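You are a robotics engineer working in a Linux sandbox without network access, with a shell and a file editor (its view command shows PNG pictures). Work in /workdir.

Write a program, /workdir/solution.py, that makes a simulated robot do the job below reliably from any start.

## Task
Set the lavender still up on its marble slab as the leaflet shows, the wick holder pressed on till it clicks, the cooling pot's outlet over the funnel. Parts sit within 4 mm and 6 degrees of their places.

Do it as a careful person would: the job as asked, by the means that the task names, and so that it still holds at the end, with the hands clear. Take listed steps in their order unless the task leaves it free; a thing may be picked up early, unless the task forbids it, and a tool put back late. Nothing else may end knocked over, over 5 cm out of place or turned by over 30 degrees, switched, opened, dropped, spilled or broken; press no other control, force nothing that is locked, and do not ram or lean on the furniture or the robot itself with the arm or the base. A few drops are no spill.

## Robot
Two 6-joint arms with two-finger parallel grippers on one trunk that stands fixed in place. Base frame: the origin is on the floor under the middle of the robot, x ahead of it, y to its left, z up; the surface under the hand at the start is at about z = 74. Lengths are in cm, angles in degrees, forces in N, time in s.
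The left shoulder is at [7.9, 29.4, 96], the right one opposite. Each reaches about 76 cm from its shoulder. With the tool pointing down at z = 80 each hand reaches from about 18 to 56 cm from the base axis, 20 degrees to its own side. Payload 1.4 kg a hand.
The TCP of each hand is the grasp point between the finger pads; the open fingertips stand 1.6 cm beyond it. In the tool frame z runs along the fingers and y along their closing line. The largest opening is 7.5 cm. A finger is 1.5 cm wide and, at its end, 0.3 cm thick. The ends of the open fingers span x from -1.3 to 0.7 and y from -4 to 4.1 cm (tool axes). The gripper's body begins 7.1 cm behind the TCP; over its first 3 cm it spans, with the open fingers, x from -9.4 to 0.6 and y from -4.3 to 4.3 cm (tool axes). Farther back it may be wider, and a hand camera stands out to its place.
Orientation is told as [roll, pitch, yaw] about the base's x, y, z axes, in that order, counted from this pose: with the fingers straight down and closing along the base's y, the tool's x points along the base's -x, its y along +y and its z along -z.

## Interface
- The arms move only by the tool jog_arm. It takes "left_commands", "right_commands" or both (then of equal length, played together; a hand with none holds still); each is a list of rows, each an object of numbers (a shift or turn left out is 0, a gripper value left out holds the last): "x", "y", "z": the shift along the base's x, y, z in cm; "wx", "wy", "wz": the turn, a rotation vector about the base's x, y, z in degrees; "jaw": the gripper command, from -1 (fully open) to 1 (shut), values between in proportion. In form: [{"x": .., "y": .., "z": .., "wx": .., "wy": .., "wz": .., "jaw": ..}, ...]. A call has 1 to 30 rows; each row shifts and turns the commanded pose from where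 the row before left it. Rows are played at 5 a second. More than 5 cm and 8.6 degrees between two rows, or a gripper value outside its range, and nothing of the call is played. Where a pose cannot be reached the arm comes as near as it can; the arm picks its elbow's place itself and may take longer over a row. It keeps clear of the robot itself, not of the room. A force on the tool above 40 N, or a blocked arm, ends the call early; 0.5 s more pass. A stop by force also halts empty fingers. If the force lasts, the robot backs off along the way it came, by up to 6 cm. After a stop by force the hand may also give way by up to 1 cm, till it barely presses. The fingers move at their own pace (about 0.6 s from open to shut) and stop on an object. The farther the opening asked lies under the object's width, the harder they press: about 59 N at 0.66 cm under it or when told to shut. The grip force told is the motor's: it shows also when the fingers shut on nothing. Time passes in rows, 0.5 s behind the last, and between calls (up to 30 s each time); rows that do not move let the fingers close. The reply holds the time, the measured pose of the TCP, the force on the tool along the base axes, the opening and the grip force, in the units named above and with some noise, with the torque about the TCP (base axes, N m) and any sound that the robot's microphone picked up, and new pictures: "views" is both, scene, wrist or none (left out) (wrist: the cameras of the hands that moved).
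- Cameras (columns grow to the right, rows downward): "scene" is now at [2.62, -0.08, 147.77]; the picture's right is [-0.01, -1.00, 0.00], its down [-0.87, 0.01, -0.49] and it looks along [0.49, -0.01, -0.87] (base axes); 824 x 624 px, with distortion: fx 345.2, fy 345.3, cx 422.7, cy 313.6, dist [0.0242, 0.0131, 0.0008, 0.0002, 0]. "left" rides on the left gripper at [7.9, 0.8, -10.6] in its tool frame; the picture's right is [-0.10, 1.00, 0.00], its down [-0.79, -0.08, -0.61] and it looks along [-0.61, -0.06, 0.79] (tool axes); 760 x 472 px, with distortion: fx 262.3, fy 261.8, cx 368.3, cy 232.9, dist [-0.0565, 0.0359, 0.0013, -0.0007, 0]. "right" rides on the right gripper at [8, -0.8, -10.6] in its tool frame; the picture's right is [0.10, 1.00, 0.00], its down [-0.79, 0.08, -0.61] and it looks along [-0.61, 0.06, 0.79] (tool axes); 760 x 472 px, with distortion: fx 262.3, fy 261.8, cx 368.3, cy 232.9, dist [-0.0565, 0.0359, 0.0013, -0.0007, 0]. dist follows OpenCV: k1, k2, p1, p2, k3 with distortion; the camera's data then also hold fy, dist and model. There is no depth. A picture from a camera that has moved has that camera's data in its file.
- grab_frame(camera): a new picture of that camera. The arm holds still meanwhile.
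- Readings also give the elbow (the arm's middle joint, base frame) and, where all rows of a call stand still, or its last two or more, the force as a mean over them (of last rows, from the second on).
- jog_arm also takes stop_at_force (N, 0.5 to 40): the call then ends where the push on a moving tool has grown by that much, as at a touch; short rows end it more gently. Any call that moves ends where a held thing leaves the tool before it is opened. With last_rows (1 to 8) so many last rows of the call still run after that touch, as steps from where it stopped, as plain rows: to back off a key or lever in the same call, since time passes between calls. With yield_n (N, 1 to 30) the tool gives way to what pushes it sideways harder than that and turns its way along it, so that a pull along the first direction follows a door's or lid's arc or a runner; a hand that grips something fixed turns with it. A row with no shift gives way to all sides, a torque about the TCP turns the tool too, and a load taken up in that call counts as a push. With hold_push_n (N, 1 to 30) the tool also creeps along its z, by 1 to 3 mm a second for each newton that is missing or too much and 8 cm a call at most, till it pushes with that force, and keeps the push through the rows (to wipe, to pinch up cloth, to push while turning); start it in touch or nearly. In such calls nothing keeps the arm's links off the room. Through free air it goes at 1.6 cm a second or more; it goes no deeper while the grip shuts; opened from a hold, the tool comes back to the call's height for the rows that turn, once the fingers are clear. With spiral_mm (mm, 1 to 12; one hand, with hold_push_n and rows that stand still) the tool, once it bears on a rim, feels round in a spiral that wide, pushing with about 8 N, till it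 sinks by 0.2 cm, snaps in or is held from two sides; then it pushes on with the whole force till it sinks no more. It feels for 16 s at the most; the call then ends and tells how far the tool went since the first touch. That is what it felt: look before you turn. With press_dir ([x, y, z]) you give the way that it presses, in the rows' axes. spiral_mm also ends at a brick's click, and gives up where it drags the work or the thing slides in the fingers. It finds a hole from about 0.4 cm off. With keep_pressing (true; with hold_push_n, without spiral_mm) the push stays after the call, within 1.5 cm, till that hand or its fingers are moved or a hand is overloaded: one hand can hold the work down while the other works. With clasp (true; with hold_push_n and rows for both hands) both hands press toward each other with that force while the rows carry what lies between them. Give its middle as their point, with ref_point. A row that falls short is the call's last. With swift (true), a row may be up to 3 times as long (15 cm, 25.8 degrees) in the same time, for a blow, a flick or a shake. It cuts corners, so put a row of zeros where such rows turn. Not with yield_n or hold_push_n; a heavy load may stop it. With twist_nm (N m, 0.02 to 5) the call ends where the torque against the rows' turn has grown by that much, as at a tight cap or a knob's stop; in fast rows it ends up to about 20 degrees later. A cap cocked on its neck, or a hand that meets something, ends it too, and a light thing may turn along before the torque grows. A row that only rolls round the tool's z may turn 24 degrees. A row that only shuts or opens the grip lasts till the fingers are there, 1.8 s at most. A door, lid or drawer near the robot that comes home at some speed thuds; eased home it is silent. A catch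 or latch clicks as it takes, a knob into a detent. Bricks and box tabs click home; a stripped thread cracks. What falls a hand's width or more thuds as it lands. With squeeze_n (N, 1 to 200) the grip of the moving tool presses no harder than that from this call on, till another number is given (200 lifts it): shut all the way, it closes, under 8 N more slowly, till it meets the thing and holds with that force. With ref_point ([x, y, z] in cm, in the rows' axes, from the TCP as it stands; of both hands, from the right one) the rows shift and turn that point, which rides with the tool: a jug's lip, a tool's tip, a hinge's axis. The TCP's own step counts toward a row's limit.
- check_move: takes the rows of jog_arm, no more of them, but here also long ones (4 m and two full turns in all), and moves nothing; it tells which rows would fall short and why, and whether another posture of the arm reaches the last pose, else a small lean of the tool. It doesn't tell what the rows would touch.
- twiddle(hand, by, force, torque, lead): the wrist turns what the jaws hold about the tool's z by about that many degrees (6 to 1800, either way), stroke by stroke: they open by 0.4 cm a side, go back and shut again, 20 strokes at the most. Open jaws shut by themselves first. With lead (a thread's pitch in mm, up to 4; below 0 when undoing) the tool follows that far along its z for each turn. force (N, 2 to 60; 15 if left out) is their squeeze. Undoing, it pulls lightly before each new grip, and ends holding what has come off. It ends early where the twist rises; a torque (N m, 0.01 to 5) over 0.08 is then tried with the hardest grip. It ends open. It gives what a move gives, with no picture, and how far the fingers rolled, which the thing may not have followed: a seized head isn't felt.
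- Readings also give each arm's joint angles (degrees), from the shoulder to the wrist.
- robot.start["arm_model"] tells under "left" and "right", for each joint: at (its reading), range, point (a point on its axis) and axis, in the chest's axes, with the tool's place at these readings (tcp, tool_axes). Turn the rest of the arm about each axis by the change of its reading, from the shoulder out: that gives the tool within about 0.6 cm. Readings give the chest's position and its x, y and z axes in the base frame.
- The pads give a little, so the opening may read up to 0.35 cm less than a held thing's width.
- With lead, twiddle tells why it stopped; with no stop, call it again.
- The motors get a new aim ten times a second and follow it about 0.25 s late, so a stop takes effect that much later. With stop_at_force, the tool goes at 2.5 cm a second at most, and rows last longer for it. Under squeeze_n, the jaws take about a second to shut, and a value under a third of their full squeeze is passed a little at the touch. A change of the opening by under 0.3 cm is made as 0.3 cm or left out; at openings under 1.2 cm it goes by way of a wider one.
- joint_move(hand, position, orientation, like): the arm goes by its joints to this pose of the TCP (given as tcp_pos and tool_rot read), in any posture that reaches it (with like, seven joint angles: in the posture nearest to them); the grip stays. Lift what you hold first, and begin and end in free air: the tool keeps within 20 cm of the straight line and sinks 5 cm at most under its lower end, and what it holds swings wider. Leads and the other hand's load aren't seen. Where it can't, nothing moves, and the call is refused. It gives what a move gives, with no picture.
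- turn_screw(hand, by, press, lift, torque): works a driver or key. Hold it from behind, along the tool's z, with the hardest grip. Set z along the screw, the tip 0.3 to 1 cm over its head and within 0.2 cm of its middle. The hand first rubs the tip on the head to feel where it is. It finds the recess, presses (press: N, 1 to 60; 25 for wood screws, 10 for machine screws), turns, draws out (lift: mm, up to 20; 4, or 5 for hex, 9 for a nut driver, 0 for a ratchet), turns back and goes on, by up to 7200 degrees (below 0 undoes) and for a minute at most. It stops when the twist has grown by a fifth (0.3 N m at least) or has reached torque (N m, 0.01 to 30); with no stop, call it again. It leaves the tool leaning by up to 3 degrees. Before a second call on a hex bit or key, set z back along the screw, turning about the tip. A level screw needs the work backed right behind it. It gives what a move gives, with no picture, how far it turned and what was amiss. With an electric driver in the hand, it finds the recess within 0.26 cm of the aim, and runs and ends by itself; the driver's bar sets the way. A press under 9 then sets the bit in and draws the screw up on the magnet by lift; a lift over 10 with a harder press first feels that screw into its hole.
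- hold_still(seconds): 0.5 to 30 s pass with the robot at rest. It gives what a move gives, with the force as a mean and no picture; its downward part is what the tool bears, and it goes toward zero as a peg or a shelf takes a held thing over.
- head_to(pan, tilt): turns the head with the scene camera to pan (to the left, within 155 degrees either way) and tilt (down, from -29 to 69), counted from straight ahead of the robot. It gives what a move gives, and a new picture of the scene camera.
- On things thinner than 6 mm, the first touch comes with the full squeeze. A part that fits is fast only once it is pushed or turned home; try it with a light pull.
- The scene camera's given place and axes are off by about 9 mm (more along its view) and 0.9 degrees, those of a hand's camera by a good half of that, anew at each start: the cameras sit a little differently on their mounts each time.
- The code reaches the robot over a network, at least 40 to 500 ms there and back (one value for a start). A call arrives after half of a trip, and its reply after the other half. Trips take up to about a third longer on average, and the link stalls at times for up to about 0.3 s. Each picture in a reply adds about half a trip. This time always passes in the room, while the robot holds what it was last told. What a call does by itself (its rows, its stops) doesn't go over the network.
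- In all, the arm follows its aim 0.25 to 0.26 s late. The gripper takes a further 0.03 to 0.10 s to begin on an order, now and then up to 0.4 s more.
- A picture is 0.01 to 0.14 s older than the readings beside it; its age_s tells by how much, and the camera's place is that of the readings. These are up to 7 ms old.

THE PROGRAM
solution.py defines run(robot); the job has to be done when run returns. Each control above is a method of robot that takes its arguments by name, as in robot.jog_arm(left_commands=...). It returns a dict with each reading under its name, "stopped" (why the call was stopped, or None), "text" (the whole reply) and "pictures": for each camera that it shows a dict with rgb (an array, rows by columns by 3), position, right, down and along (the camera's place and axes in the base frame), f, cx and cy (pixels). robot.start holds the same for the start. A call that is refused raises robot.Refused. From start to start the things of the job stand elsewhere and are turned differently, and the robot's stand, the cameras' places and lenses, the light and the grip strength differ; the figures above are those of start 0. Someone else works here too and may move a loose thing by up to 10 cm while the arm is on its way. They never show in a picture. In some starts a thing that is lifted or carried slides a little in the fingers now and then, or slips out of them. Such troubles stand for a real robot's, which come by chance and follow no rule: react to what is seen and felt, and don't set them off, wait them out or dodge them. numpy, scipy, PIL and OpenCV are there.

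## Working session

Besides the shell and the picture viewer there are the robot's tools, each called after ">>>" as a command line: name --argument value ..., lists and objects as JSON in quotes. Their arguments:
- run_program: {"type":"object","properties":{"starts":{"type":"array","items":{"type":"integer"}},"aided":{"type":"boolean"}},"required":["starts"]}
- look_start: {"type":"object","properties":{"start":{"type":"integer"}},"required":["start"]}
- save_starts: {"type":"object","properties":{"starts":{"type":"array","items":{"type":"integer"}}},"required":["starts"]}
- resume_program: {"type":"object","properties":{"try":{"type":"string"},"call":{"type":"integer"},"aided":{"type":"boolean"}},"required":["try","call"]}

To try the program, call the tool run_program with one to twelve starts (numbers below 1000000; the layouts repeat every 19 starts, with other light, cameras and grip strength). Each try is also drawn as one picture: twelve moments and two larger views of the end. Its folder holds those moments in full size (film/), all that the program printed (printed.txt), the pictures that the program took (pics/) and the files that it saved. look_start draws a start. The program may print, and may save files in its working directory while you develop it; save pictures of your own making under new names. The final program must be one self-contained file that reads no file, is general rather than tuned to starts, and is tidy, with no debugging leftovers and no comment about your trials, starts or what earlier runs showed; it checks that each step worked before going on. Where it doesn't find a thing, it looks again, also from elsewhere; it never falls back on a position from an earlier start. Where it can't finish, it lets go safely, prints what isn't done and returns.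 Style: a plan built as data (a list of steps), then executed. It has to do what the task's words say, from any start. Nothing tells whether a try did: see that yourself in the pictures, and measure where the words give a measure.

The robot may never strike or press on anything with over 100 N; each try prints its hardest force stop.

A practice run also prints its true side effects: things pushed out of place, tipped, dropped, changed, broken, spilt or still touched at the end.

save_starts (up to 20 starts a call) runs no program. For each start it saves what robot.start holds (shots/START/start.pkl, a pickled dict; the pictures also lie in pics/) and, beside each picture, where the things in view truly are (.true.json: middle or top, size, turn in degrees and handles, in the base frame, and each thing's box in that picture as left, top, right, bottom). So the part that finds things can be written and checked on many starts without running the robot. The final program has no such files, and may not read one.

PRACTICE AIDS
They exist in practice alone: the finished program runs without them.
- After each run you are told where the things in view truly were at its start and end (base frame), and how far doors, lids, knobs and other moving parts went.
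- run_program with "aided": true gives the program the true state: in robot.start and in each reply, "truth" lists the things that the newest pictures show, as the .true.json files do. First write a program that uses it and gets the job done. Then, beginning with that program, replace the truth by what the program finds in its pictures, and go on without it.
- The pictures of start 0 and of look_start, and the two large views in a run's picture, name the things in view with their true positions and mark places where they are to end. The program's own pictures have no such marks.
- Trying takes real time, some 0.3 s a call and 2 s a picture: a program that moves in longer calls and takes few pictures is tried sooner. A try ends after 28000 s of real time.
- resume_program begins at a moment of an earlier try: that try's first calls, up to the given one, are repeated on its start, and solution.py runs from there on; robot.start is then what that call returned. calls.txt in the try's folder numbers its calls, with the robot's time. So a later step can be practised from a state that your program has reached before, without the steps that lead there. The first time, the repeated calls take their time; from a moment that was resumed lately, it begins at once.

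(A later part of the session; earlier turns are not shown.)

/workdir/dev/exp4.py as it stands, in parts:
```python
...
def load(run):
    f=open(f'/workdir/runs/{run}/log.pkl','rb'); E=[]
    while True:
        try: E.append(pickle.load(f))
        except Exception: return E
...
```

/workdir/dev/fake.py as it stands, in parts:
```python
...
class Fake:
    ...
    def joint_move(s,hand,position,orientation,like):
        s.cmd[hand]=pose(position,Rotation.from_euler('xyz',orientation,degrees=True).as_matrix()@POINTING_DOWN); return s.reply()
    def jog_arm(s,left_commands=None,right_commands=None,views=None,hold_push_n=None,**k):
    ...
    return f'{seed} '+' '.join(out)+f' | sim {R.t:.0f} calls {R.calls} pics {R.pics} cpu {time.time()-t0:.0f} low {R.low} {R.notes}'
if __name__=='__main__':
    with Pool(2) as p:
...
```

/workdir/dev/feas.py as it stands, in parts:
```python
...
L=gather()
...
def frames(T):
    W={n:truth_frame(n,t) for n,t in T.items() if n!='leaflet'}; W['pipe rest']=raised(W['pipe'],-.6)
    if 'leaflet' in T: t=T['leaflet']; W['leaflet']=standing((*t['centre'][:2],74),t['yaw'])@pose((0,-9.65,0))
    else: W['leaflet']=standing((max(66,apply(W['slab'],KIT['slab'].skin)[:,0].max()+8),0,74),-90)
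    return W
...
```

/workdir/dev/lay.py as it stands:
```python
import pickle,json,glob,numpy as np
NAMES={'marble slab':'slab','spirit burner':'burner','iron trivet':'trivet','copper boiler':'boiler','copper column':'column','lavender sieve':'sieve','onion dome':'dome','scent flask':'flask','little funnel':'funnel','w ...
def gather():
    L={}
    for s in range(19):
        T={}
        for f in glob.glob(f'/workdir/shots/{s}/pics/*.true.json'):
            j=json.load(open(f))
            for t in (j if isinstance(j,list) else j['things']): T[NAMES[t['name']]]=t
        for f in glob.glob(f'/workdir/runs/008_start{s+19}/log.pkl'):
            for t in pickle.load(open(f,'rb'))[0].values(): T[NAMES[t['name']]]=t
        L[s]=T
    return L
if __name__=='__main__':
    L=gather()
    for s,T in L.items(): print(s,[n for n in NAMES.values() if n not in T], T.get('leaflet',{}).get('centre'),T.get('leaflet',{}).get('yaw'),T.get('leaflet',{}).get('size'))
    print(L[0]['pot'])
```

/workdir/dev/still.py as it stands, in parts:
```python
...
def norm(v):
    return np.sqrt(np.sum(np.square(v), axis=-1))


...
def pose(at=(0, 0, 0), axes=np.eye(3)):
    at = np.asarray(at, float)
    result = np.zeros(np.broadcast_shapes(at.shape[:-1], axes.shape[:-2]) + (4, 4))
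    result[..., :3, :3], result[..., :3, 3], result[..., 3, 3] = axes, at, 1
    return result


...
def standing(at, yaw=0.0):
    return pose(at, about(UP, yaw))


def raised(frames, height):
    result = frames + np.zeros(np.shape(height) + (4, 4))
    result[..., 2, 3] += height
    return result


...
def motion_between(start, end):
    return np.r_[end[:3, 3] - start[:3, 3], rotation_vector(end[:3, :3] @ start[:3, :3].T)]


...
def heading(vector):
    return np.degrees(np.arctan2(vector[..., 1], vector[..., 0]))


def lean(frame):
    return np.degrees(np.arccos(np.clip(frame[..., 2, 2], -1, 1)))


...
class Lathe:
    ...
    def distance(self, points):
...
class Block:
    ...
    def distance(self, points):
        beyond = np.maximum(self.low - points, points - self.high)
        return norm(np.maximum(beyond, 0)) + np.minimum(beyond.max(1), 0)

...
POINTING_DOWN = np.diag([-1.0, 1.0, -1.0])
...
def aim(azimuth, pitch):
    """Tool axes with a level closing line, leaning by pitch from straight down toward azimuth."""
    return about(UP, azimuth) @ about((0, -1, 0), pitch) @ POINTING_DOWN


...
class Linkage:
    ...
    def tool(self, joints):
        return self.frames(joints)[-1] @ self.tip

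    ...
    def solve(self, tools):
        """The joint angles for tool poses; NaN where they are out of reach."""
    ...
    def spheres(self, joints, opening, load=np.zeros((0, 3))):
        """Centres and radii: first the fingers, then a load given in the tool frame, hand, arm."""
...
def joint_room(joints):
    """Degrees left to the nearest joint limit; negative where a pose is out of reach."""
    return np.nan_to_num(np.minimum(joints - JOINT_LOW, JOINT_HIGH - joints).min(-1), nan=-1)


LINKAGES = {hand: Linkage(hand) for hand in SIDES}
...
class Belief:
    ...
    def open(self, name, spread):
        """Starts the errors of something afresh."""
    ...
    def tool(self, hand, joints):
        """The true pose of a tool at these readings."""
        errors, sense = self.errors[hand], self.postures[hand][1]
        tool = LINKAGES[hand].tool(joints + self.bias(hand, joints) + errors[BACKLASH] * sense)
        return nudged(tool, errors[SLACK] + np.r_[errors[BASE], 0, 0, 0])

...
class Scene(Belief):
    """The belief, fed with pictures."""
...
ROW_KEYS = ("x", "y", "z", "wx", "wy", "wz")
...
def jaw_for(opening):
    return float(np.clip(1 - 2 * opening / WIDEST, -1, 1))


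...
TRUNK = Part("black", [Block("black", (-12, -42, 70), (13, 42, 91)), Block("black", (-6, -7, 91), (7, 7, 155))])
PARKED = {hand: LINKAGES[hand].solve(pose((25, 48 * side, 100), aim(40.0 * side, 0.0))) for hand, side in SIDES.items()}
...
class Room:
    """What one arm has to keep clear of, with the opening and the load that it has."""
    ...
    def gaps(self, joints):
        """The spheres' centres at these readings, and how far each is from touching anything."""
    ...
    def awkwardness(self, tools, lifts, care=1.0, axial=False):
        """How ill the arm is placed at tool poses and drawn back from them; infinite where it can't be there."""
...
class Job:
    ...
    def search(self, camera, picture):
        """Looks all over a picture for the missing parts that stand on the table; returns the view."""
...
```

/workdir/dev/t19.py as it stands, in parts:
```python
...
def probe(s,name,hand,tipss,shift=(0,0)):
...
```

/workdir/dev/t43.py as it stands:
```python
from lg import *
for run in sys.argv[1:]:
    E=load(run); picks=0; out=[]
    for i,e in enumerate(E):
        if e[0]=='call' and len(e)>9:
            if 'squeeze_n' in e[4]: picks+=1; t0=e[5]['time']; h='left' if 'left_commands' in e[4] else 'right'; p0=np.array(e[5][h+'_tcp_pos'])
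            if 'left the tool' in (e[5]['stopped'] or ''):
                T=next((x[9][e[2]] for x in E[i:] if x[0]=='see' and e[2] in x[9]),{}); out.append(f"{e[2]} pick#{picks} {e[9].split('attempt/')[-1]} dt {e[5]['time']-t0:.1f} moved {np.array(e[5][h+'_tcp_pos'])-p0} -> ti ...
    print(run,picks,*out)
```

View /workdir/pics/a.png

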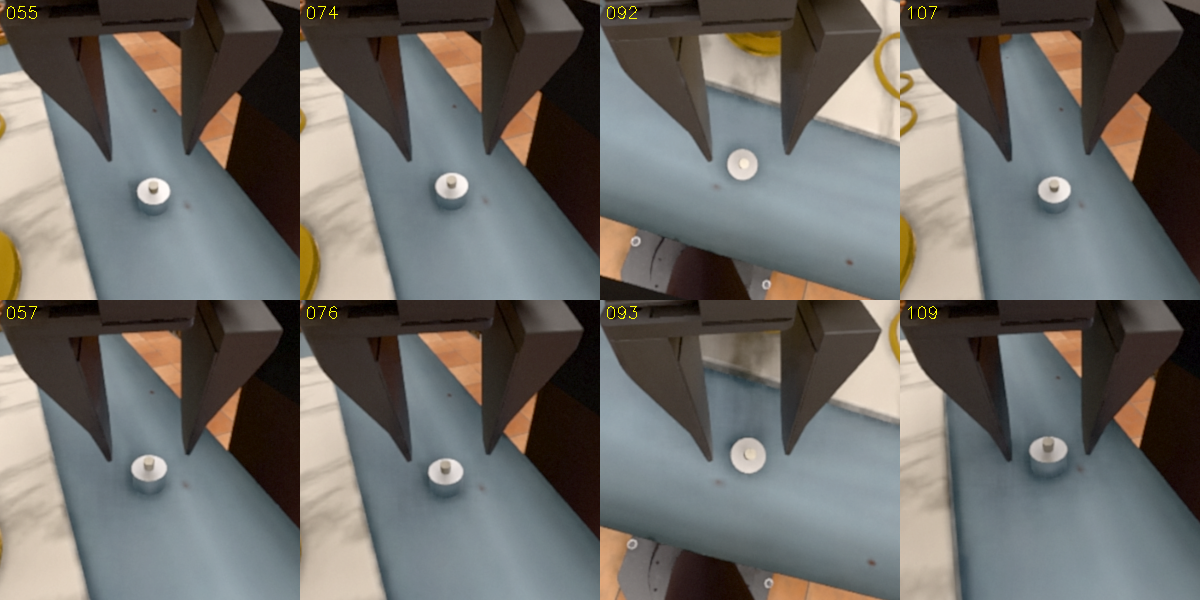

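```bash
cd /workdir/dev && cat ../runs/031_start31/pics/055_left.json; echo; cat ../runs/032_start31/pics/05[4-7]_left.json; echo; ls ../runs/032_start31/pics | tr '\n' ' '; cat > exp7.py <<'E'
import still as S, numpy as np, json, time
from still import *
def run(robot):
    t0=time.time()
    st=robot.start['pictures']['left']; T0=pose(robot.start['left_tcp_pos'],Rotation.from_euler('xyz',robot.start['left_tool_rot'],degrees=True).as_matrix()@POINTING_DOWN)
    def eye(p): return pose(p['position'],Rotation.from_matrix(np.array([p['right'],p['down'],p['along']]).T).as_matrix())
    M=np.linalg.inv(T0)@eye(st)
    def jm(h,T):
        q=LINKAGES[h].solve(T); r=robot.joint_move(hand=h,position=T[:3,3].tolist(),orientation=Rotation.from_matrix(T[:3,:3]@POINTING_DOWN).as_euler('xyz',degrees=True).tolist(),like=np.insert(q,2,0).tolist()); return r
    jm('right',LINKAGES['right'].tool(PARKED['right']))
    for n in ('055','092','107'):
        T=eye(json.load(open(f'/workdir/runs/031_start31/pics/{n}_left.json')))@np.linalg.inv(M)
        print(n,T[:3,3].round(2),LINKAGES['left'].solve(T).round(1),LINKAGES['left'].solve(raised(T,-4.5)).round(1))
        jm('left',raised(T,10)); jm('left',T)
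        print(robot.check_move(left_commands=[{'z':-.5}]*9)['text'][:600])
        if n=='055':
            r=robot.jog_arm(left_commands=[{'z':-.5}]*8); print(r['text'][:900])
            r=robot.jog_arm(left_commands=[{'z':3}]*4)
        else: robot.jog_arm(left_commands=[{'z':3}]*3)
    print(time.time()-t0)
E
cat > ../solution.py <<'E'
import sys; sys.path.insert(0,'/workdir/dev')
from exp7 import run
E
```

```text
{"position": [27.1, 16.63, 88.34], "right": [0.9319, -0.3613, 0.0326], "down": [-0.2303, -0.5195, 0.8228], "along": [-0.2803, -0.7743, -0.5673], "f": 262.3, "cx": 368.3, "cy": 232.9, "fy": 261.8, "dist": [-0.0565, 0.0359, 0.0013, -0.0007, 0], "model": "radial", "age_s": 0.035}
{"position": [34.62, 19.78, 85.72], "right": [0.9984, 0.0488, 0.0295], "down": [0.0032, -0.5666, 0.824], "along": [0.0569, -0.8226, -0.5659], "f": 262.3, "cx": 368.3, "cy": 232.9, "fy": 261.8, "dist": [-0.0565, 0.0359, 0.0013, -0.0007, 0], "model": "radial", "age_s": 0.026}{"position": [34.65, 19.77, 90.31], "right": [0.9983, 0.049, 0.0303], "down": [0.0028, -0.5659, 0.8245], "along": [0.0576, -0.8231, -0.5651], "f": 262.3, "cx": 368.3, "cy": 232.9, "fy": 261.8, "dist": [-0.0565, 0.0359, 0.0013, -0.0007, 0], "model": "radial", "age_s": 0.039}
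000_left.json 000_left.png 000_right.json 000_right.png 000_scene.json 000_scene.png 006_scene.json 006_scene.png 009_left.json 009_left.png 011_left.json 011_left.png 014_left.json 014_left.png 017_left.json 017_left.png 022_right.json 022_right.png 025_right.json 025_right.png 028_right.json 028_right.png 031_right.json 031_right.png 036_left.json 036_left.png 038_left.json 038_left.png 042_left.json 042_left.png 043_left.json 043_left.png 045_left.json 045_left.png 054_left.json 054_left.png 057_left.json 057_left.png 060_left.json 060_left.png 062_left.json 062_left.png 065_left.json 065_left.png 067_left.json 067_left.png 068_left.json 068_left.png 076_left.json 076_left.png 083_left.json 083_left.png 086_left.json 086_left.png 087_left.json 087_left.png 091_left.json 091_left.png 092_left.json 092_left.png 094_left.json 094_left.png 102_left.json 102_left.png 105_left.json 105_left.png 108_left.json 108_left.png 109_left.json 109_left.png 116_left.json 116_left.png 117_left.json 117_left.png 118_left.json 118_left.png 123_left.json 123_left.png 
```

>>> run_program --starts '[31]' --aided true

```text
start 31: the program ran to its end; ended at 14 s after 14 calls; force stops 0; side effects: none; picture: runs/033_start31/film.png
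truly, at the start (base frame, cm): marble slab middle [36.3, 0.5, 75.0], turned -86.0 degrees; spirit burner middle [41.3, 46.3, 75.6], turned -133.0 degrees; iron trivet middle [29.7, 28.5, 76.9], turned -107.0 degrees; copper boiler middle [42.6, 28.5, 77.7], turned 175.0 degrees; copper column middle [51.1, 4.0, 76.8], turned 87.0 degrees; lavender sieve middle [30.0, 46.3, 77.0], turned -179.0 degrees; onion dome middle [56.7, 31.7, 77.3], turned -168.0 degrees; scent flask middle [54.3, -7.7, 76.5], turned 59.0 degrees; little funnel middle [47.7, -3.3, 75.4], turned 86.0 degrees; walnut pedestal middle [26.1, -37.5, 77.5], turned 78.0 degrees; cooling pot middle [24.6, -26.9, 77.7], turned -86.0 degrees; cooling coil middle [35.9, -32.8, 79.2], turned -176.0 degrees; swan neck pipe middle [60.9, -34.5, 79.4], turned -82.0 degrees; still thermometer middle [51.8, -15.4, 75.1], turned -87.0 degrees; wick holder middle [23.8, 7.4, 74.9], turned -163.0 degrees; leaflet middle [69.8, 1.2, 87.3], turned -86.0 degrees
truly, at the end (base frame, cm): marble slab middle [36.3, 0.5, 75.0], turned -86.0 degrees; spirit burner middle [41.3, 46.3, 75.6], turned -133.0 degrees; iron trivet middle [29.7, 28.5, 76.9], turned -107.0 degrees; copper boiler middle [42.6, 28.5, 77.7], turned 175.0 degrees; copper column middle [51.1, 4.0, 76.8], turned 87.0 degrees; lavender sieve middle [30.0, 46.3, 77.0], turned -179.0 degrees; onion dome middle [56.7, 31.7, 77.3], turned -168.0 degrees; scent flask middle [54.3, -7.7, 76.5], turned 59.0 degrees; little funnel middle [47.7, -3.3, 75.4], turned 86.0 degrees; walnut pedestal middle [26.1, -37.5, 77.5], turned 78.0 degrees; cooling pot middle [24.6, -26.9, 77.7], turned -86.0 degrees; cooling coil middle [35.9, -32.8, 79.2], turned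 -176.0 degrees; swan neck pipe middle [60.9, -34.5, 79.4], turned -82.0 degrees; still thermometer middle [51.8, -15.4, 75.1], turned -87.0 degrees; wick holder middle [23.8, 7.4, 74.9], turned -163.0 degrees; pipe holder middle [58.4, -34.9, 77.2], turned -82.0 degrees
055 [23.37  6.44 80.68] [ 52.2  13.7 131.   24.5  75.8 -52.4] [ 52.2  21.8 134.   13.4  75.8 -52.4]
left hand would fall short: row 3, 4, 5, 6, 7, 8, 9 (row 3: the arm would meet the robot's body; short by 0.5 cm and 0.0 degrees; no clear posture reaches the last pose from here; it does with the tool turned by [4.0, 14.0, -5.0] degrees about the base axes)
time: 5.1
left_tcp_pos: [23.83, 6.34, 80.43]
left_tool_rot: [1.3, -17.3, -105.4]
left_ft_force: [0.3, 0.1, 2.5]
left_wrist_torque: [0.12, -0.01, 0.04]
left_gripper_width: 7.5
left_grasp_force: 0.0
left_joint angles: [52.2, 14.3, 0.0, 130.9, 23.1, 77.0, -51.7]
left_elbow: [11.19, 23.2, 121.6]
left hand out of reach, approached as far as the arm can: row 3 (row 3: the arm would meet the robot's body; short by 0.5 cm and 0.0 degrees)
right_tcp_pos: [25.06, -48.09, 98.93]
right_tool_rot: [-0.4, 1.1, -40.8]
right_ft_force: [-0.1, -0.2, -2.1]
right_wrist_torque: [-0.06, -0.03, -0.08]
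right_gripper_width: 7.5
right_grasp_force: 0.1
right_joint angles: [-42.9, 8.5, 0.0, 93.5, 79.1, 90.4, -2.1]
right_elbow: [10.31, -34.0, 122.1]
left joints allow a turn about the tool's z of: [0.0, -180.0]
chest position: [-0.01, 0.01, 95.99]
chest axes: [[1.0, 0.0, 0.0], [0.0, 1.0, 0.0], [0.0, 0.0, 1.0]]
head pa
092 [24.41  7.6  80.46] [ 29.   30.1 120.3  37.1  62.3  48.6] [ 29.   38.  121.2  28.2  62.3  48.6]
every row is in reach
107 [23.05  6.89 80.77] [ 52.4  12.2 132.8  23.   77.1 -47. ] [ 52.4  20.5 135.9  11.5  77.1 -47. ]
left hand would fall short: row 3, 4, 5, 6, 7, 8, 9 (row 3: the arm would meet the robot's body; short by 0.5 cm and 0.0 degrees; no clear posture reaches the last pose from here; it does with the tool turned by [3.0, 14.0, -5.0] degrees about the base axes)
34.88807988166809
```

```bash
cd /workdir/dev && cat > exp8.py <<'E'
import still as S, numpy as np, json, time, pickle, re
from still import *
def cands():
    r=np.random.default_rng(1); out=[]; lk=LINKAGES['left']
    while len(out)<70:
        A=aim(r.uniform(-180,180),r.choice([0,0,15,15,25,35,50,70])*1.); y=r.uniform(-8,50); z=r.choice([76,76,76,79,83,90]); w=r.choice([4.,7.5])
        T=pose(np.c_[np.arange(40,8,-.5),np.full(64,y),np.full(64,z)],A); q=lk.solve(T); ok=joint_room(q)>1
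        if not ok[:8].any(): continue
        c,rad=lk.spheres(np.nan_to_num(q),w); n=len(rad)-lk.limb_count
        g=(TRUNK.distance(c[:,:n].reshape(-1,3)).reshape(64,n)-rad[:n]).min(1)
        k=np.argmax(g<5)
        if g.min()>0 or g[0]<5 or not ok[k:k+9].all(): continue
        out.append((T[k],w))
    return out
def run(robot):
    t0=time.time(); res=[]
    def jm(h,T):
        q=LINKAGES[h].solve(T); r=robot.joint_move(hand=h,position=T[:3,3].tolist(),orientation=Rotation.from_matrix(T[:3,:3]@POINTING_DOWN).as_euler('xyz',degrees=True).tolist(),like=np.insert(q,2,0).tolist()); return r
    jm('right',LINKAGES['right'].tool(PARKED['right'])); H=pose((32,25,100),aim(0.,0.)); jm('left',H); lk=LINKAGES['left']
    for w in (7.5,4.):
        robot.jog_arm(left_commands=[{'jaw':jaw_for(w)}])
        for T,ww in cands():
            if ww!=w: continue
            P=lk.tool(np.linspace(lk.solve(H),lk.solve(T),5)); rows=[dict(zip(ROW_KEYS,map(float,motion_between(a,b)*np.repeat([1,180/np.pi],3)))) for a,b in zip(P,P[1:])]
            t=robot.check_move(left_commands=rows+[{'x':-.5}]*22)['text']; res.append((T,w,t))
    pickle.dump(res,open('probe.pkl','wb')); print(time.time()-t0)
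if __name__=='__main__': print(len(cands()))
E
time python exp8.py; cat > ../solution.py <<'E'
import sys; sys.path.insert(0,'/workdir/dev')
from exp8 import run
E
```

```text
70
real	0m0.848s
user	0m0.925s
sys	0m0.062s
```

>>> run_program --starts '[31]' --aided true

```text
start 31: the program ran to its end; ended at 10 s after 74 calls; force stops 0; side effects: none; picture: runs/034_start31/film.png
truly, at the start (base frame, cm): marble slab middle [36.3, 0.5, 75.0], turned -86.0 degrees; spirit burner middle [41.3, 46.3, 75.6], turned -133.0 degrees; iron trivet middle [29.7, 28.5, 76.9], turned -107.0 degrees; copper boiler middle [42.6, 28.5, 77.7], turned 175.0 degrees; copper column middle [51.1, 4.0, 76.8], turned 87.0 degrees; lavender sieve middle [30.0, 46.3, 77.0], turned -179.0 degrees; onion dome middle [56.7, 31.7, 77.3], turned -168.0 degrees; scent flask middle [54.3, -7.7, 76.5], turned 59.0 degrees; little funnel middle [47.7, -3.3, 75.4], turned 86.0 degrees; walnut pedestal middle [26.1, -37.5, 77.5], turned 78.0 degrees; cooling pot middle [24.6, -26.9, 77.7], turned -86.0 degrees; cooling coil middle [35.9, -32.8, 79.2], turned -176.0 degrees; swan neck pipe middle [60.9, -34.5, 79.4], turned -82.0 degrees; still thermometer middle [51.8, -15.4, 75.1], turned -87.0 degrees; wick holder middle [23.8, 7.4, 74.9], turned -163.0 degrees; leaflet middle [69.8, 1.2, 87.3], turned -86.0 degrees
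truly, at the end (base frame, cm): marble slab middle [36.3, 0.5, 75.0], turned -86.0 degrees; spirit burner middle [41.3, 46.3, 75.6], turned -133.0 degrees; iron trivet middle [29.7, 28.5, 76.9], turned -107.0 degrees; copper boiler middle [42.6, 28.5, 77.7], turned 175.0 degrees; copper column middle [51.1, 4.0, 76.8], turned 87.0 degrees; lavender sieve middle [30.0, 46.3, 77.0], turned -179.0 degrees; onion dome middle [56.7, 31.7, 77.3], turned -168.0 degrees; scent flask middle [54.3, -7.7, 76.5], turned 59.0 degrees; little funnel middle [47.7, -3.3, 75.4], turned 86.0 degrees; walnut pedestal middle [26.1, -37.5, 77.5], turned 78.0 degrees; cooling pot middle [24.6, -26.9, 77.7], turned -86.0 degrees; cooling coil middle [35.9, -32.8, 79.2], turned -176.0 degrees; swan neck pipe middle [60.9, -34.5, 79.4], turned -82.0 degrees; still thermometer middle [51.8, -15.4, 75.1], turned -87.0 degrees; wick holder middle [23.8, 7.4, 74.9], turned -163.0 degrees; pipe holder middle [58.4, -34.9, 77.2], turned -82.0 degrees
55.15999102592468
```

```bash
cd /workdir/dev && cat > p8.py <<'E'
from kitfit import *
lk=LINKAGES['left']; R=[]
for T,w,t in pickle.load(open('../runs/034_start31/probe.pkl','rb')):
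    m=re.search(r'\(row (\d+): ([^;]*)',t); k=int(m[1])-4 if m else 22; P=pose((-.5*(k-.5),0,0))@T; q=lk.solve(P); c,rad=lk.spheres(np.nan_to_num(q),w); n=len(rad)-lk.limb_count
    g=TRUNK.distance(c[:n])-rad[:n]; i=g.argmin()
    R.append((c[i,1],f'{k:3} w{w} {P[:3,3]} az{heading(-T[:3,0]):4.0f} p{180-lean(T):2.0f} gap {g[i]:4.1f} s{i} {c[i]} r{rad[i]:.1f} {m[2][-22:] if m else ""}'))
for r in sorted(R): print(r[1])
E
python p8.py
```

```text
  3 w7.5 [27.75 -6.58 76.  ] az  32 p15 gap  3.3 s93 [ 16.93 -11.73  84.73] r0.6  meet the robot's body
 12 w4.0 [19.75 -5.3  76.  ] az  50 p 0 gap -0.8 s93 [ 12.78 -11.52  87.51] r0.6  meet the robot's body
  3 w7.5 [24.25 -7.66 76.  ] az-116 p25 gap  3.6 s77 [18.14 -8.25 84.1 ] r1.5  meet the robot's body
 22 w7.5 [12.25 -7.59 90.  ] az -81 p15 gap -2.9 s39 [ 8.36 -8.09 88.27] r0.2 
 22 w7.5 [12.25 -7.02 90.  ] az-105 p15 gap -2.9 s39 [ 8.48 -5.95 88.27] r0.2 
  2 w4.0 [31.75 -0.37 79.  ] az  20 p50 gap  3.8 s93 [17.41 -4.13 79.32] r0.6  meet the robot's body
  4 w4.0 [20.75 -0.23 76.  ] az -71 p 0 gap  3.2 s74 [17.71 -2.13 82.  ] r1.5  meet the robot's body
  1 w4.0 [23.75 -2.78 76.  ] az-153 p25 gap  4.4 s84 [19.3  -1.78 86.91] r1.9  meet the robot's body
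  4 w4.0 [27.25  6.5  79.  ] az  43 p25 gap  3.0 s93 [16.65 -1.56 85.53] r0.6  meet the robot's body
  3 w4.0 [22.25  2.19 76.  ] az-103 p15 gap  3.3 s77 [17.82 -1.46 83.43] r1.5  meet the robot's body
  2 w7.5 [32.25 -0.54 79.  ] az   6 p50 gap  3.8 s93 [17.43 -0.79 79.32] r0.6  meet the robot's body
 22 w7.5 [22.25  0.36 90.  ] az   4 p50 gap -1.4 s90 [ 8.44 -0.31 90.2 ] r0.6 
  5 w7.5 [22.75 -2.33 76.  ] az -85 p50 gap  2.7 s74 [17.15  1.26 80.47] r1.5  meet the robot's body
  2 w7.5 [29.25 -6.4  79.  ] az -33 p35 gap  3.9 s89 [17.48  1.64 83.07] r0.6  meet the robot's body
  3 w4.0 [30.25  3.98 76.  ] az  15 p25 gap  3.5 s93 [17.11  1.83 82.53] r0.6  meet the robot's body
  3 w7.5 [28.75  4.36 76.  ] az  15 p15 gap  3.3 s93 [16.88  2.68 84.73] r0.6  meet the robot's body
 22 w4.0 [10.25  4.03 90.  ] az -49 p15 gap -2.9 s39 [ 8.55  2.68 88.27] r0.2 
  4 w4.0 [26.25  4.34 76.  ] az-152 p 0 gap  3.1 s84 [18.    3.28 84.4 ] r1.9  meet the robot's body
  2 w7.5 [27.75 -1.86 76.  ] az -28 p15 gap  3.8 s89 [17.39  4.21 84.7 ] r0.6  meet the robot's body
  3 w7.5 [24.25  7.21 76.  ] az-107 p15 gap  3.4 s77 [17.91  4.38 83.43] r1.5  meet the robot's body
  2 w7.5 [29.25 -0.89 76.  ] az -26 p25 gap  3.8 s89 [17.46  5.33 82.49] r0.6  meet the robot's body
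  3 w4.0 [26.25  8.46 76.  ] az-140 p 0 gap  3.5 s84 [18.39  5.74 84.4 ] r1.9  meet the robot's body
  3 w4.0 [25.75 14.1  76.  ] az  51 p15 gap  3.5 s93 [17.16  5.74 84.73] r0.6  meet the robot's body
  3 w7.5 [23.25 16.15 76.  ] az  65 p15 gap  3.4 s93 [17.    5.93 84.73] r0.6  meet the robot's body
 22 w7.5 [11.75  7.31 90.  ] az -76 p 0 gap -2.8 s39 [ 7.82  6.91 88.35] r0.2 
 22 w4.0 [20.25  1.07 83.  ] az -25 p35 gap -4.8 s90 [ 8.39  7.09 86.77] r0.6  meet the robot's body
  6 w7.5 [20.75 10.57 83.  ] az -62 p 0 gap  2.0 s74 [16.47  7.42 89.  ] r1.5  meet the robot's body
  3 w4.0 [25.75 -2.94 76.  ] az -51 p35 gap  3.4 s89 [17.05  8.35 80.07] r0.6  meet the robot's body
  8 w4.0 [19.25  8.03 83.  ] az-128 p35 gap  1.0 s77 [15.43  8.83 91.53] r1.5  meet the robot's body
  7 w7.5 [29.75 11.12 76.  ] az  14 p50 gap  1.5 s93 [15.08  8.99 76.32] r0.6  meet the robot's body
  3 w4.0 [27.25  1.16 79.  ] az -39 p25 gap  3.5 s89 [17.17  9.88 85.49] r0.6  meet the robot's body
 15 w7.5 [18.75 14.49 83.  ] az  22 p 0 gap  2.1 s90 [10.54 11.5  93.72] r0.6  meet the robot's body
 22 w7.5 [13.75 10.04 90.  ] az-121 p 0 gap -2.8 s41 [10.26 11.83 88.35] r0.2 
 22 w7.5 [20.25 16.54 90.  ] az  20 p35 gap  2.2 s90 [ 7.66 12.25 93.77] r0.6 
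  3 w4.0 [26.25 14.84 76.  ] az-143 p 0 gap  3.4 s84 [18.3  12.39 84.4 ] r1.9  meet the robot's body
  3 w4.0 [24.25 14.43 76.  ] az-132 p15 gap  3.6 s84 [18.49 12.43 86.13] r1.9  meet the robot's body
  7 w7.5 [21.75 14.94 83.  ] az -69 p25 gap  1.7 s74 [16.2  14.73 88.78] r1.5  meet the robot's body
  4 w4.0 [21.25 22.29 76.  ] az -92 p 0 gap  3.0 s77 [17.5  16.13 82.  ] r1.5  meet the robot's body
  3 w4.0 [26.75 27.18 76.  ] az  54 p35 gap  3.7 s93 [17.33 16.5  80.13] r0.6  meet the robot's body
  7 w7.5 [21.25 10.37 76.  ] az -45 p 0 gap  1.3 s89 [14.93 17.26 87.51] r0.6  meet the robot's body
  9 w4.0 [20.25 20.14 83.  ] az-117 p15 gap  0.6 s77 [15.06 17.71 90.43] r1.5  meet the robot's body
 21 w4.0 [19.75 20.94 79.  ] az  18 p15 gap -4.5 s90 [ 8.99 17.79 87.09] r0.6  meet the robot's body
 18 w7.5 [18.75 20.63 76.  ] az   1 p 0 gap -4.1 s89 [ 9.41 20.82 87.51] r0.6  meet the robot's body
 16 w4.0 [14.25 21.93 90.  ] az-122 p15 gap -1.4 s47 [11.9  22.47 89.9 ] r0.3  meet the robot's body
  9 w7.5 [21.75 25.09 83.  ] az-113 p15 gap  0.7 s77 [15.15 22.94 90.43] r1.5  meet the robot's body
  7 w7.5 [21.25 16.41 76.  ] az -45 p 0 gap  1.3 s89 [14.89 23.26 87.51] r0.6  meet the robot's body
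 14 w4.0 [18.75 28.56 83.  ] az  38 p 0 gap  2.1 s90 [11.66 23.46 93.72] r0.6  meet the robot's body
 18 w4.0 [18.25 20.93 79.  ] az -23 p 0 gap -1.9 s90 [10.35 24.66 89.72] r0.6  meet the robot's body
 14 w4.0 [19.25 19.34 76.  ] az -33 p 0 gap -2.0 s89 [11.66 24.79 87.51] r0.6  meet the robot's body
 15 w7.5 [21.75 15.55 90.  ] az -42 p50 gap -1.4 s90 [11.68 25.02 90.2 ] r0.6  meet the robot's body
  2 w7.5 [27.75 19.42 76.  ] az -29 p15 gap  3.8 s89 [17.42 25.53 84.7 ] r0.6  meet the robot's body
  0 w4.0 [20.25 28.68 90.  ] az -22 p15 gap  5.1 s65 [18.52 26.23 93.44] r0.9  meet the robot's body
 11 w7.5 [20.75 37.05 76.  ] az  44 p 0 gap -0.5 s93 [13.17 31.58 87.51] r0.6  meet the robot's body
 13 w7.5 [18.75 33.74 90.  ] az  63 p35 gap  0.8 s21 [14.17 34.47 91.95] r0.7  meet the robot's body
  2 w4.0 [30.75 35.68 76.  ] az   4 p25 gap  3.8 s89 [17.43 35.18 82.49] r0.6  meet the robot's body
 11 w4.0 [18.75 29.92 83.  ] az -43 p 0 gap  2.1 s90 [12.61 36.14 93.72] r0.6  meet the robot's body
  0 w4.0 [20.75 34.48 90.  ] az  38 p15 gap  5.0 s26 [18.41 36.35 93.44] r0.9  meet the robot's body
 14 w4.0 [18.25 42.45 79.  ] az  51 p 0 gap -1.8 s94 [11.82 36.54 89.72] r0.6  meet the robot's body
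 13 w4.0 [12.25 37.53 90.  ] az   2 p 0 gap -1.5 s6 [11.74 39.79 89.7 ] r0.3  meet the robot's body
  4 w4.0 [18.75 43.3  76.  ] az -31 p 0 gap  3.1 s74 [17.65 39.88 82.  ] r1.5  meet the robot's body
 20 w7.5 [22.75 43.49 83.  ] az  14 p35 gap -2.2 s91 [ 9.12 40.46 88.03] r0.6  meet the robot's body
  8 w7.5 [22.75 37.65 83.  ] az 115 p 0 gap  0.8 s38 [15.32 41.14 89.  ] r1.5  meet the robot's body
  8 w7.5 [17.75 38.69 90.  ] az  50 p 0 gap  1.0 s15 [14.37 41.18 91.4 ] r0.4  meet the robot's body
  8 w7.5 [21.75 36.04 83.  ] az  99 p 0 gap  1.1 s38 [15.59 41.46 89.  ] r1.5  meet the robot's body
 22 w4.0 [ 9.25 45.06 90.  ] az -47 p 0 gap -0.4 s53 [ 8.9  41.97 90.5 ] r0.3 
 18 w7.5 [18.25 40.7  79.  ] az -16 p 0 gap  0.2 s98 [13.06 42.8  91.01] r0.6  meet the robot's body
  3 w7.5 [22.25 45.71 79.  ] az -50 p15 gap  3.3 s74 [17.73 42.93 85.  ] r1.5  meet the robot's body
  3 w4.0 [23.25 39.88 76.  ] az 119 p15 gap  3.3 s86 [18.1  43.14 86.13] r1.9  meet the robot's body
  6 w7.5 [21.25 45.92 83.  ] az 100 p25 gap  2.1 s35 [16.39 43.22 88.78] r1.5  meet the robot's body
  6 w7.5 [21.75 43.52 79.  ] az 109 p35 gap  2.0 s38 [16.22 43.44 87.53] r1.5  meet the robot's body
```

```bash
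cd /workdir/dev && python - <<'E'
from feas import *
for k in range(19):
    W=frames(L[k]); o=[]
    for n,F in W.items():
        if n in LARGE: continue
        d=min(norm(F[:2,3]-(6,30*s)) for s in (1,-1))
        if d>54 or F[0,3]<25: o.append(f'{n[:5]} {F[:2,3].round(1)} {d:.0f}')
    print(k,*o,sep=' | ')
E
ls ../runs | grep -E 'start(10|29|48)$'; cat ../runs/*_start48/printed.txt ../runs/*_start10/printed.txt | tail -20
```

```text
0 | dome [57.9  7.6] 57 | pedes [53.9 -3.6] 55 | therm [ 60.8 -22.9] 55
1 | dome [66.6 27.6] 61 | pipe [ 62.3 -33.8] 56
2 | burne [61.4 30.6] 55 | dome [60.9 53.7] 60 | funne [ 73.3 -14.8] 69 | pipe [ 63.6 -13.4] 60
3 | burne [62.1 17.9] 57 | dome [63.  31.7] 57 | pipe [ 68.3 -34.2] 62 | therm [ 60.4 -24.2] 55
4 | burne [24.4 23.2] 20 | colum [62.7 42.3] 58 | pot [ 23.5 -24.6] 18 | wick  [24.3 44.4] 23 | therm [ 67.5 -34.3] 62
5 | dome [67.3 25.5] 61 | flask [ 56.8 -64.6] 61 | coil [ 76.6 -46. ] 72
6 | colum [70.8 42.5] 66 | funne [ 72.3 -39.3] 67 | pipe [ 63.5 -26.2] 58
7 | sieve [63.2 30.3] 57 | therm [59.3 -5.4] 59
8 | burne [63.  45.4] 59 | colum [61.1 36.9] 56 | funne [ 61.3 -37.8] 56 | pedes [53.7  2.7] 55 | therm [ 71.9 -20.1] 67
9 | dome [65.9 32.5] 60 | coil [ 66.  -34.4] 60
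10 | colum [67.9 27.1] 62 | pot [ 60.8 -19.8] 56 | pipe [ 63.5 -36.2] 58 | therm [ 76.6 -38.8] 71 | wick  [61.1  0. ] 63
11 | dome [64.8 37.9] 59 | coil [ 67.8 -43. ] 63
12 | pot [ 24.5 -25. ] 19 | pipe [ 60.  -27.8] 54 | wick  [23.8  7.4] 29
13 | sieve [64.2 37.2] 59 | flask [ 60.5 -52.4] 59 | funne [ 66.  -23.7] 60 | pipe [ 76.3 -33.3] 70
14 | boile [68.  -9.2] 65 | colum [71.8 19.2] 67 | flask [ 68.9 -29.4] 63 | funne [ 68.2 -23. ] 63 | pipe [ 66.8 -37.6] 61
15 | sieve [22.8 36.2] 18 | therm [ 63.8 -21.1] 58
16 | colum [56.6 -2.1] 58 | sieve [66.6 19.5] 62 | therm [ 73.4 -38.7] 68
17 | colum [61.1 29.3] 55 | dome [62.4 14.9] 58 | flask [ 68.3 -21.3] 63 | funne [59.8 -7.6] 58 | pipe [ 62.6 -30.4] 57 | wick  [73.3 27.7] 67
18 | burne [69.6 23.7] 64 | pipe [ 63.9 -31.7] 58
006_start10
007_start10
015_start10
019_start10
027_start48
[-2.4 -2.4 -2.4 -2.4 -2.4 -2.4] [-2.   -1.19 -0.92 -0.91 -1.44 -1.61] [ 0.37  1.17  0.91  0.06 -0.19  0.13]
[-2. -2. -2. -2. -2. -2.] [-1.98 -1.15 -1.06 -1.02 -1.57 -1.69] [ 0.18  0.85  1.08  0.4  -0.1   0.04]
[-1.6 -1.6 -1.6 -1.6 -1.6 -1.6] [-1.73 -1.21 -0.91 -1.11 -1.45 -1.64] [ 0.    0.7   0.7   0.15  0.05 -0.01]
[-1.2 -1.2 -1.2 -1.2 -1.2 -1.2] [-1.49 -1.09 -1.05 -0.99 -1.44 -1.61] [-0.35  0.08 -0.02 -0.06  0.14 -0.04]
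[-0.8 -0.8 -0.8 -0.8 -0.8 -0.8] [-0.83 -1.16 -0.91 -1.06 -1.36 -1.18] [-0.08  0.19  0.18  0.01  0.03 -0.08]
[-0.4 -0.4 -0.4 -0.4 -0.4 -0.4] [-0.79 -1.09 -0.96 -0.99 -1.38 -1.24] [ 0.09 -0.57 -0.52 -0.09 -0.07 -0.08]
[0. 0. 0. 0. 0. 0.] [-0.33 -1.1  -0.57 -1.06 -1.03 -0.62] [-0.29 -0.51 -0.98 -0.6   0.1  -0.08]
[0.4 0.4 0.4 0.4 0.4 0.4] [-0.09 -0.68 -0.18 -0.86 -0.71 -0.48] [-0.29 -0.41 -0.43 -0.16  0.14 -0.11]
[0.8 0.8 0.8 0.8 0.8 0.8] [ 0.26 -0.35  0.23 -0.69 -0.25 -0.24] [ 0.1  -0.58 -0.39 -0.01 -0.06 -0.05]
[267] Trouble with the pipe: the pipe is not where it should be.
[274] Trouble with the pipe: the pipe is not where it should be.
[281] Trouble with the pipe: the pipe is not where it should be.
[288] Trouble with the pipe: the pipe is not where it should be.
[295] Trouble with the pipe: the pipe is not where it should be.
[302] Trouble with the pipe: the pipe is not where it should be.
[309] Trouble with the pipe: the pipe is not where it should be.
[316] Trouble with the pipe: the pipe is not where it should be.
[316] Stopped: the pipe does not get to its place.
[320] Not done: pipe onto dome, thermometer onto pipe.
calls 320 sim 716.6 real 3262
```

```bash
cd /workdir/dev && python - <<'E'
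from feas import *
W=frames(L[10]); sc=S.Scene(); n='thermometer'; F=W[n]
for gi,g in enumerate(KIT[n].grips):
    P=PITCHES[PITCHES==PITCHES.clip(*g.pitches)]
    room=Room(sc,'right',[(KIT[n],F),(KIT['pipe rest'],W['pipe rest']),(KIT['leaflet'],W['leaflet'])],g.opening)
    for p,row in zip(P,g.tools):
        if p<40: continue
        T=F@row; c=room.awkwardness(T,(0,1.5,4.5),.3); q=room.linkage.solve(T); k=np.nanargmax(np.nan_to_num(q[:,2],nan=-9)); 
        if not np.isfinite(q[k]).all(): continue
        gp=room.gaps(q[k][None])[1][0]; nf=2*len(room.linkage.finger)
        print(gi,p,q[k],room.linkage.solve(raised(T[k],4.5))[2].round(1),'fing',gp[:nf].min().round(2),'rest',gp[nf:].min().round(2),gp[nf:].argmin(),'cost',c.min().round(1))
E
```

```text
0 54.0 [-7.52 88.22 21.87 15.94 87.96 -1.48] 21.0 fing 0.79 rest -0.84 15 cost inf
0 56.0 [-7.54 83.57 32.91  7.55 87.89 -1.42] 33.3 fing 0.78 rest -1.39 15 cost inf
0 58.0 [-7.56 81.24 39.3   1.49 87.83 -1.36] 40.2 fing 0.78 rest -1.23 12 cost inf
0 59.5 [-7.57 80.04 43.01 -2.53 87.78 -1.31] 44.2 fing 0.78 rest -1.37 17 cost inf
0 61.0 [-7.59 79.15 46.15 -6.27 87.74 -1.26] 47.6 fing 0.78 rest -1.44 14 cost inf
0 65.0 [ -7.63  77.78  52.66 -15.42  87.62  -1.11] 54.8 fing 0.77 rest -2.12 15 cost inf
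0 70.0 [ -7.67  77.51  58.23 -25.73  87.49  -0.91] 61.1 fing 0.76 rest -3.49 15 cost inf
0 75.0 [ -7.71  78.43  61.73 -35.14  87.38  -0.7 ] 65.5 fing 0.75 rest -4.83 15 cost inf
1 54.0 [-7.53 84.08 28.65 13.3  87.95 -1.49] 27.0 fing 1.03 rest -0.09 15 cost inf
1 56.0 [-7.55 80.83 36.82  6.38 87.88 -1.43] 36.4 fing 1.03 rest -0.64 15 cost inf
1 58.0 [-7.57 78.83 42.51  0.68 87.82 -1.36] 42.7 fing 1.03 rest -1.2 15 cost inf
1 59.5 [-7.59 77.77 45.96 -3.2  87.77 -1.31] 46.5 fing 1.03 rest -1.49 16 cost 12.5
1 61.0 [-7.6  76.95 48.93 -6.86 87.72 -1.26] 49.8 fing 1.03 rest -1.21 12 cost inf
1 65.0 [ -7.64  75.69  55.23 -15.9   87.61  -1.12] 56.8 fing 1.03 rest -1.37 15 cost inf
1 70.0 [ -7.68  75.46  60.74 -26.18  87.48  -0.92] 63.2 fing 1.03 rest -2.74 15 cost inf
1 75.0 [ -7.72  76.37  64.28 -35.64  87.37  -0.71] 67.6 fing 1.03 rest -4.08 15 cost inf
```

```bash
cd /workdir/dev && python - <<'E'
from feas import *
W=frames(L[10]); sc=S.Scene(); n='thermometer'; F=W[n]; print(W['pipe rest'][:3,3],heading(W['pipe rest'][:3,0]))
np.set_printoptions(linewidth=200,precision=1,suppress=True)
F=standing(F[:3,3])
for gi,g in enumerate(KIT[n].grips):
    P=PITCHES[PITCHES==PITCHES.clip(*g.pitches)]
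    room=Room(sc,'right',[(KIT[n],F),(KIT['pipe rest'],W['pipe rest']),(KIT['leaflet'],W['leaflet'])],g.opening)
    for p,row in zip(P,g.tools):
        if not 53<p<62: continue
        T=F@row[np.arange(-8,6)]; c=room.awkwardness(T,(0,1.5,4.5),.3); q=room.linkage.solve(T); gp=room.gaps(np.nan_to_num(q))[1]; nf=2*len(room.linkage.finger)
        print(gi,p,'elb',q[:,2],'\n     rest',gp[:,nf:].min(1),'\n     cost',c)
E
```

```text
[ 63.5  -36.25  74.  ] -90.0
0 54.0 elb [ nan  nan  nan  nan  nan  nan 21.5 21.9 16.1  nan  nan  nan  nan  nan] 
     rest [ 4.   4.   4.   4.   4.   4.  -1.1 -0.8 -0.8  4.   4.   4.   4.   4. ] 
     cost [inf inf inf inf inf inf inf inf inf inf inf inf inf inf]
0 56.0 elb [ nan  nan  nan  nan 26.  30.8 32.8 32.9 31.2 27.   nan  nan  nan  nan] 
     rest [ 4.   4.   4.   4.  -1.3 -1.4 -1.4 -1.4 -1.4 -1.4  4.   4.   4.   4. ] 
     cost [inf inf inf inf inf inf inf inf inf inf inf inf inf inf]
0 58.0 elb [ nan  nan  nan 28.6 34.5 37.7 39.2 39.3 38.  35.1 29.8  nan  nan  nan] 
     rest [ 4.   4.   4.  -0.5 -1.2 -1.5 -1.3 -1.2 -1.2 -1.2 -1.2  4.   4.   4. ] 
     cost [inf inf inf inf inf inf inf inf inf inf inf inf inf inf]
0 59.5 elb [ nan  nan 25.3 34.1 38.8 41.6 42.9 43.  41.9 39.4 35.  27.2  nan  nan] 
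     rest [ 4.   4.  -0.6 -0.6 -1.3 -1.5 -1.4 -1.4 -1.4 -1.4 -1.4 -1.4  4.   4. ] 
     cost [inf inf inf inf inf inf inf inf inf inf inf inf inf inf]
0 61.0 elb [ nan  nan 31.5 38.3 42.4 44.8 46.1 46.1 45.1 42.9 39.  32.8 18.2  nan] 
     rest [ 4.   4.  -1.  -1.  -1.4 -1.5 -1.4 -1.4 -1.4 -1.4 -1.4 -1.4 -1.4  4. ] 
     cost [inf inf inf inf inf inf inf inf inf inf inf inf inf inf]
1 54.0 elb [ nan  nan  nan  nan 15.8 25.8 28.5 28.6 26.4 19.3  nan  nan  nan  nan] 
     rest [ 4.   4.   4.   4.  -0.2 -1.1 -0.9 -0.1 -0.1 -0.1  4.   4.   4.   4. ] 
     cost [inf inf inf inf inf inf inf inf inf inf inf inf inf inf]
1 56.0 elb [ nan  nan  nan 23.6 31.3 35.  36.7 36.8 35.4 32.1 25.3  nan  nan  nan] 
     rest [ 4.   4.   4.  -0.3 -0.6 -1.1 -0.8 -0.6 -0.6 -0.6 -0.6  4.   4.   4. ] 
     cost [inf inf inf inf inf inf inf inf inf inf inf inf inf inf]
1 58.0 elb [ nan  nan 23.4 33.2 38.2 41.  42.4 42.5 41.3 38.7 34.2 25.7  nan  nan] 
     rest [ 4.   4.   0.6 -0.4 -1.1 -1.2 -1.2 -1.2 -1.2 -1.2 -1.2 -1.2  4.   4. ] 
     cost [inf inf inf inf inf inf inf inf inf inf inf inf inf inf]
1 59.5 elb [ nan  nan 30.8 37.9 42.1 44.6 45.9 46.  44.9 42.6 38.7 32.2  nan  nan] 
     rest [ 4.   4.   0.1 -0.4 -1.4 -1.5 -1.5 -1.5 -1.5 -1.5 -1.5 -1.5  4.   4. ] 
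     cost [ inf  inf 12.5  inf  inf  inf  inf  inf  inf  inf  inf  inf  inf  inf]
1 61.0 elb [ nan 24.3 35.6 41.6 45.4 47.7 48.9 48.9 48.  45.8 42.3 36.8 27.   nan] 
     rest [ 4.  -0.3 -0.3 -0.4 -1.2 -1.3 -1.2 -1.2 -1.2 -1.2 -1.2 -1.2 -1.2  4. ] 
     cost [inf inf inf inf inf inf inf inf inf inf inf inf inf inf]
```

```bash
cd /workdir/dev && python t43.py $(ls ../runs | grep -E '^02[0-9]_') 2>&1 | cut -c1-200 | tail -30; free -m
```

```text
020_start1 6
020_start2 12
020_start3 3
020_start5 14
Traceback (most recent call last):
  File "/workdir/dev/t43.py", line 3, in <module>
    E=load(run); picks=0; out=[]
  File "/workdir/dev/lg.py", line 4, in load
    f=open(glob.glob(f'/workdir/runs/{run}/log.pkl')[0],'rb'); E=[]
           ~~~~~~~~~~~~~~~~~~~~~~~~~~~~~~~~~~~~~~~~~^^^
IndexError: list index out of range
               total        used        free      shared  buff/cache   available
Mem:            3984         338        3120          13         758        3645
Swap:              0           0           0
```

```bash
cd /workdir/dev && cat t43.py; python t43.py $(ls -d ../runs/0[12][0-9]_*/log.pkl | cut -d/ -f3 | awk '$0>="016"') 2>&1 | cut -c1-200 | tail -60
```

```text
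from lg import *
for run in sys.argv[1:]:
    E=load(run); picks=0; out=[]
    for i,e in enumerate(E):
        if e[0]=='call' and len(e)>9:
            if 'squeeze_n' in e[4]: picks+=1; t0=e[5]['time']; h='left' if 'left_commands' in e[4] else 'right'; p0=np.array(e[5][h+'_tcp_pos'])
            if 'left the tool' in (e[5]['stopped'] or ''):
                T=next((x[9][e[2]] for x in E[i:] if x[0]=='see' and e[2] in x[9]),{}); out.append(f"{e[2]} pick#{picks} {e[9].split('attempt/')[-1]} dt {e[5]['time']-t0:.1f} moved {np.array(e[5][h+'_tcp_pos'])-p0} -> tilt {T.get('tilt')}")
    print(run,picks,*out)
019_start10 14
019_start2 9
019_start3 14
019_start5 11
020_start1 6
020_start2 12
020_start3 3
020_start5 14
027_start40 15 pot pick#11 place/carry/go/travel dt 5.1 moved [-2.61 -0.87  7.05] -> tilt 0
027_start42 16
027_start44 2
027_start48 3
029_start44 15
029_start45 14 pipe pick#14 pick/glide dt 2.4 moved [0.48 0.02 5.29] -> tilt 98
029_start46 14
029_start47 14
029_start49 14 pedestal pick#10 place/carry/go/travel dt 5.0 moved [14.08 14.24 13.58] -> tilt 90
```

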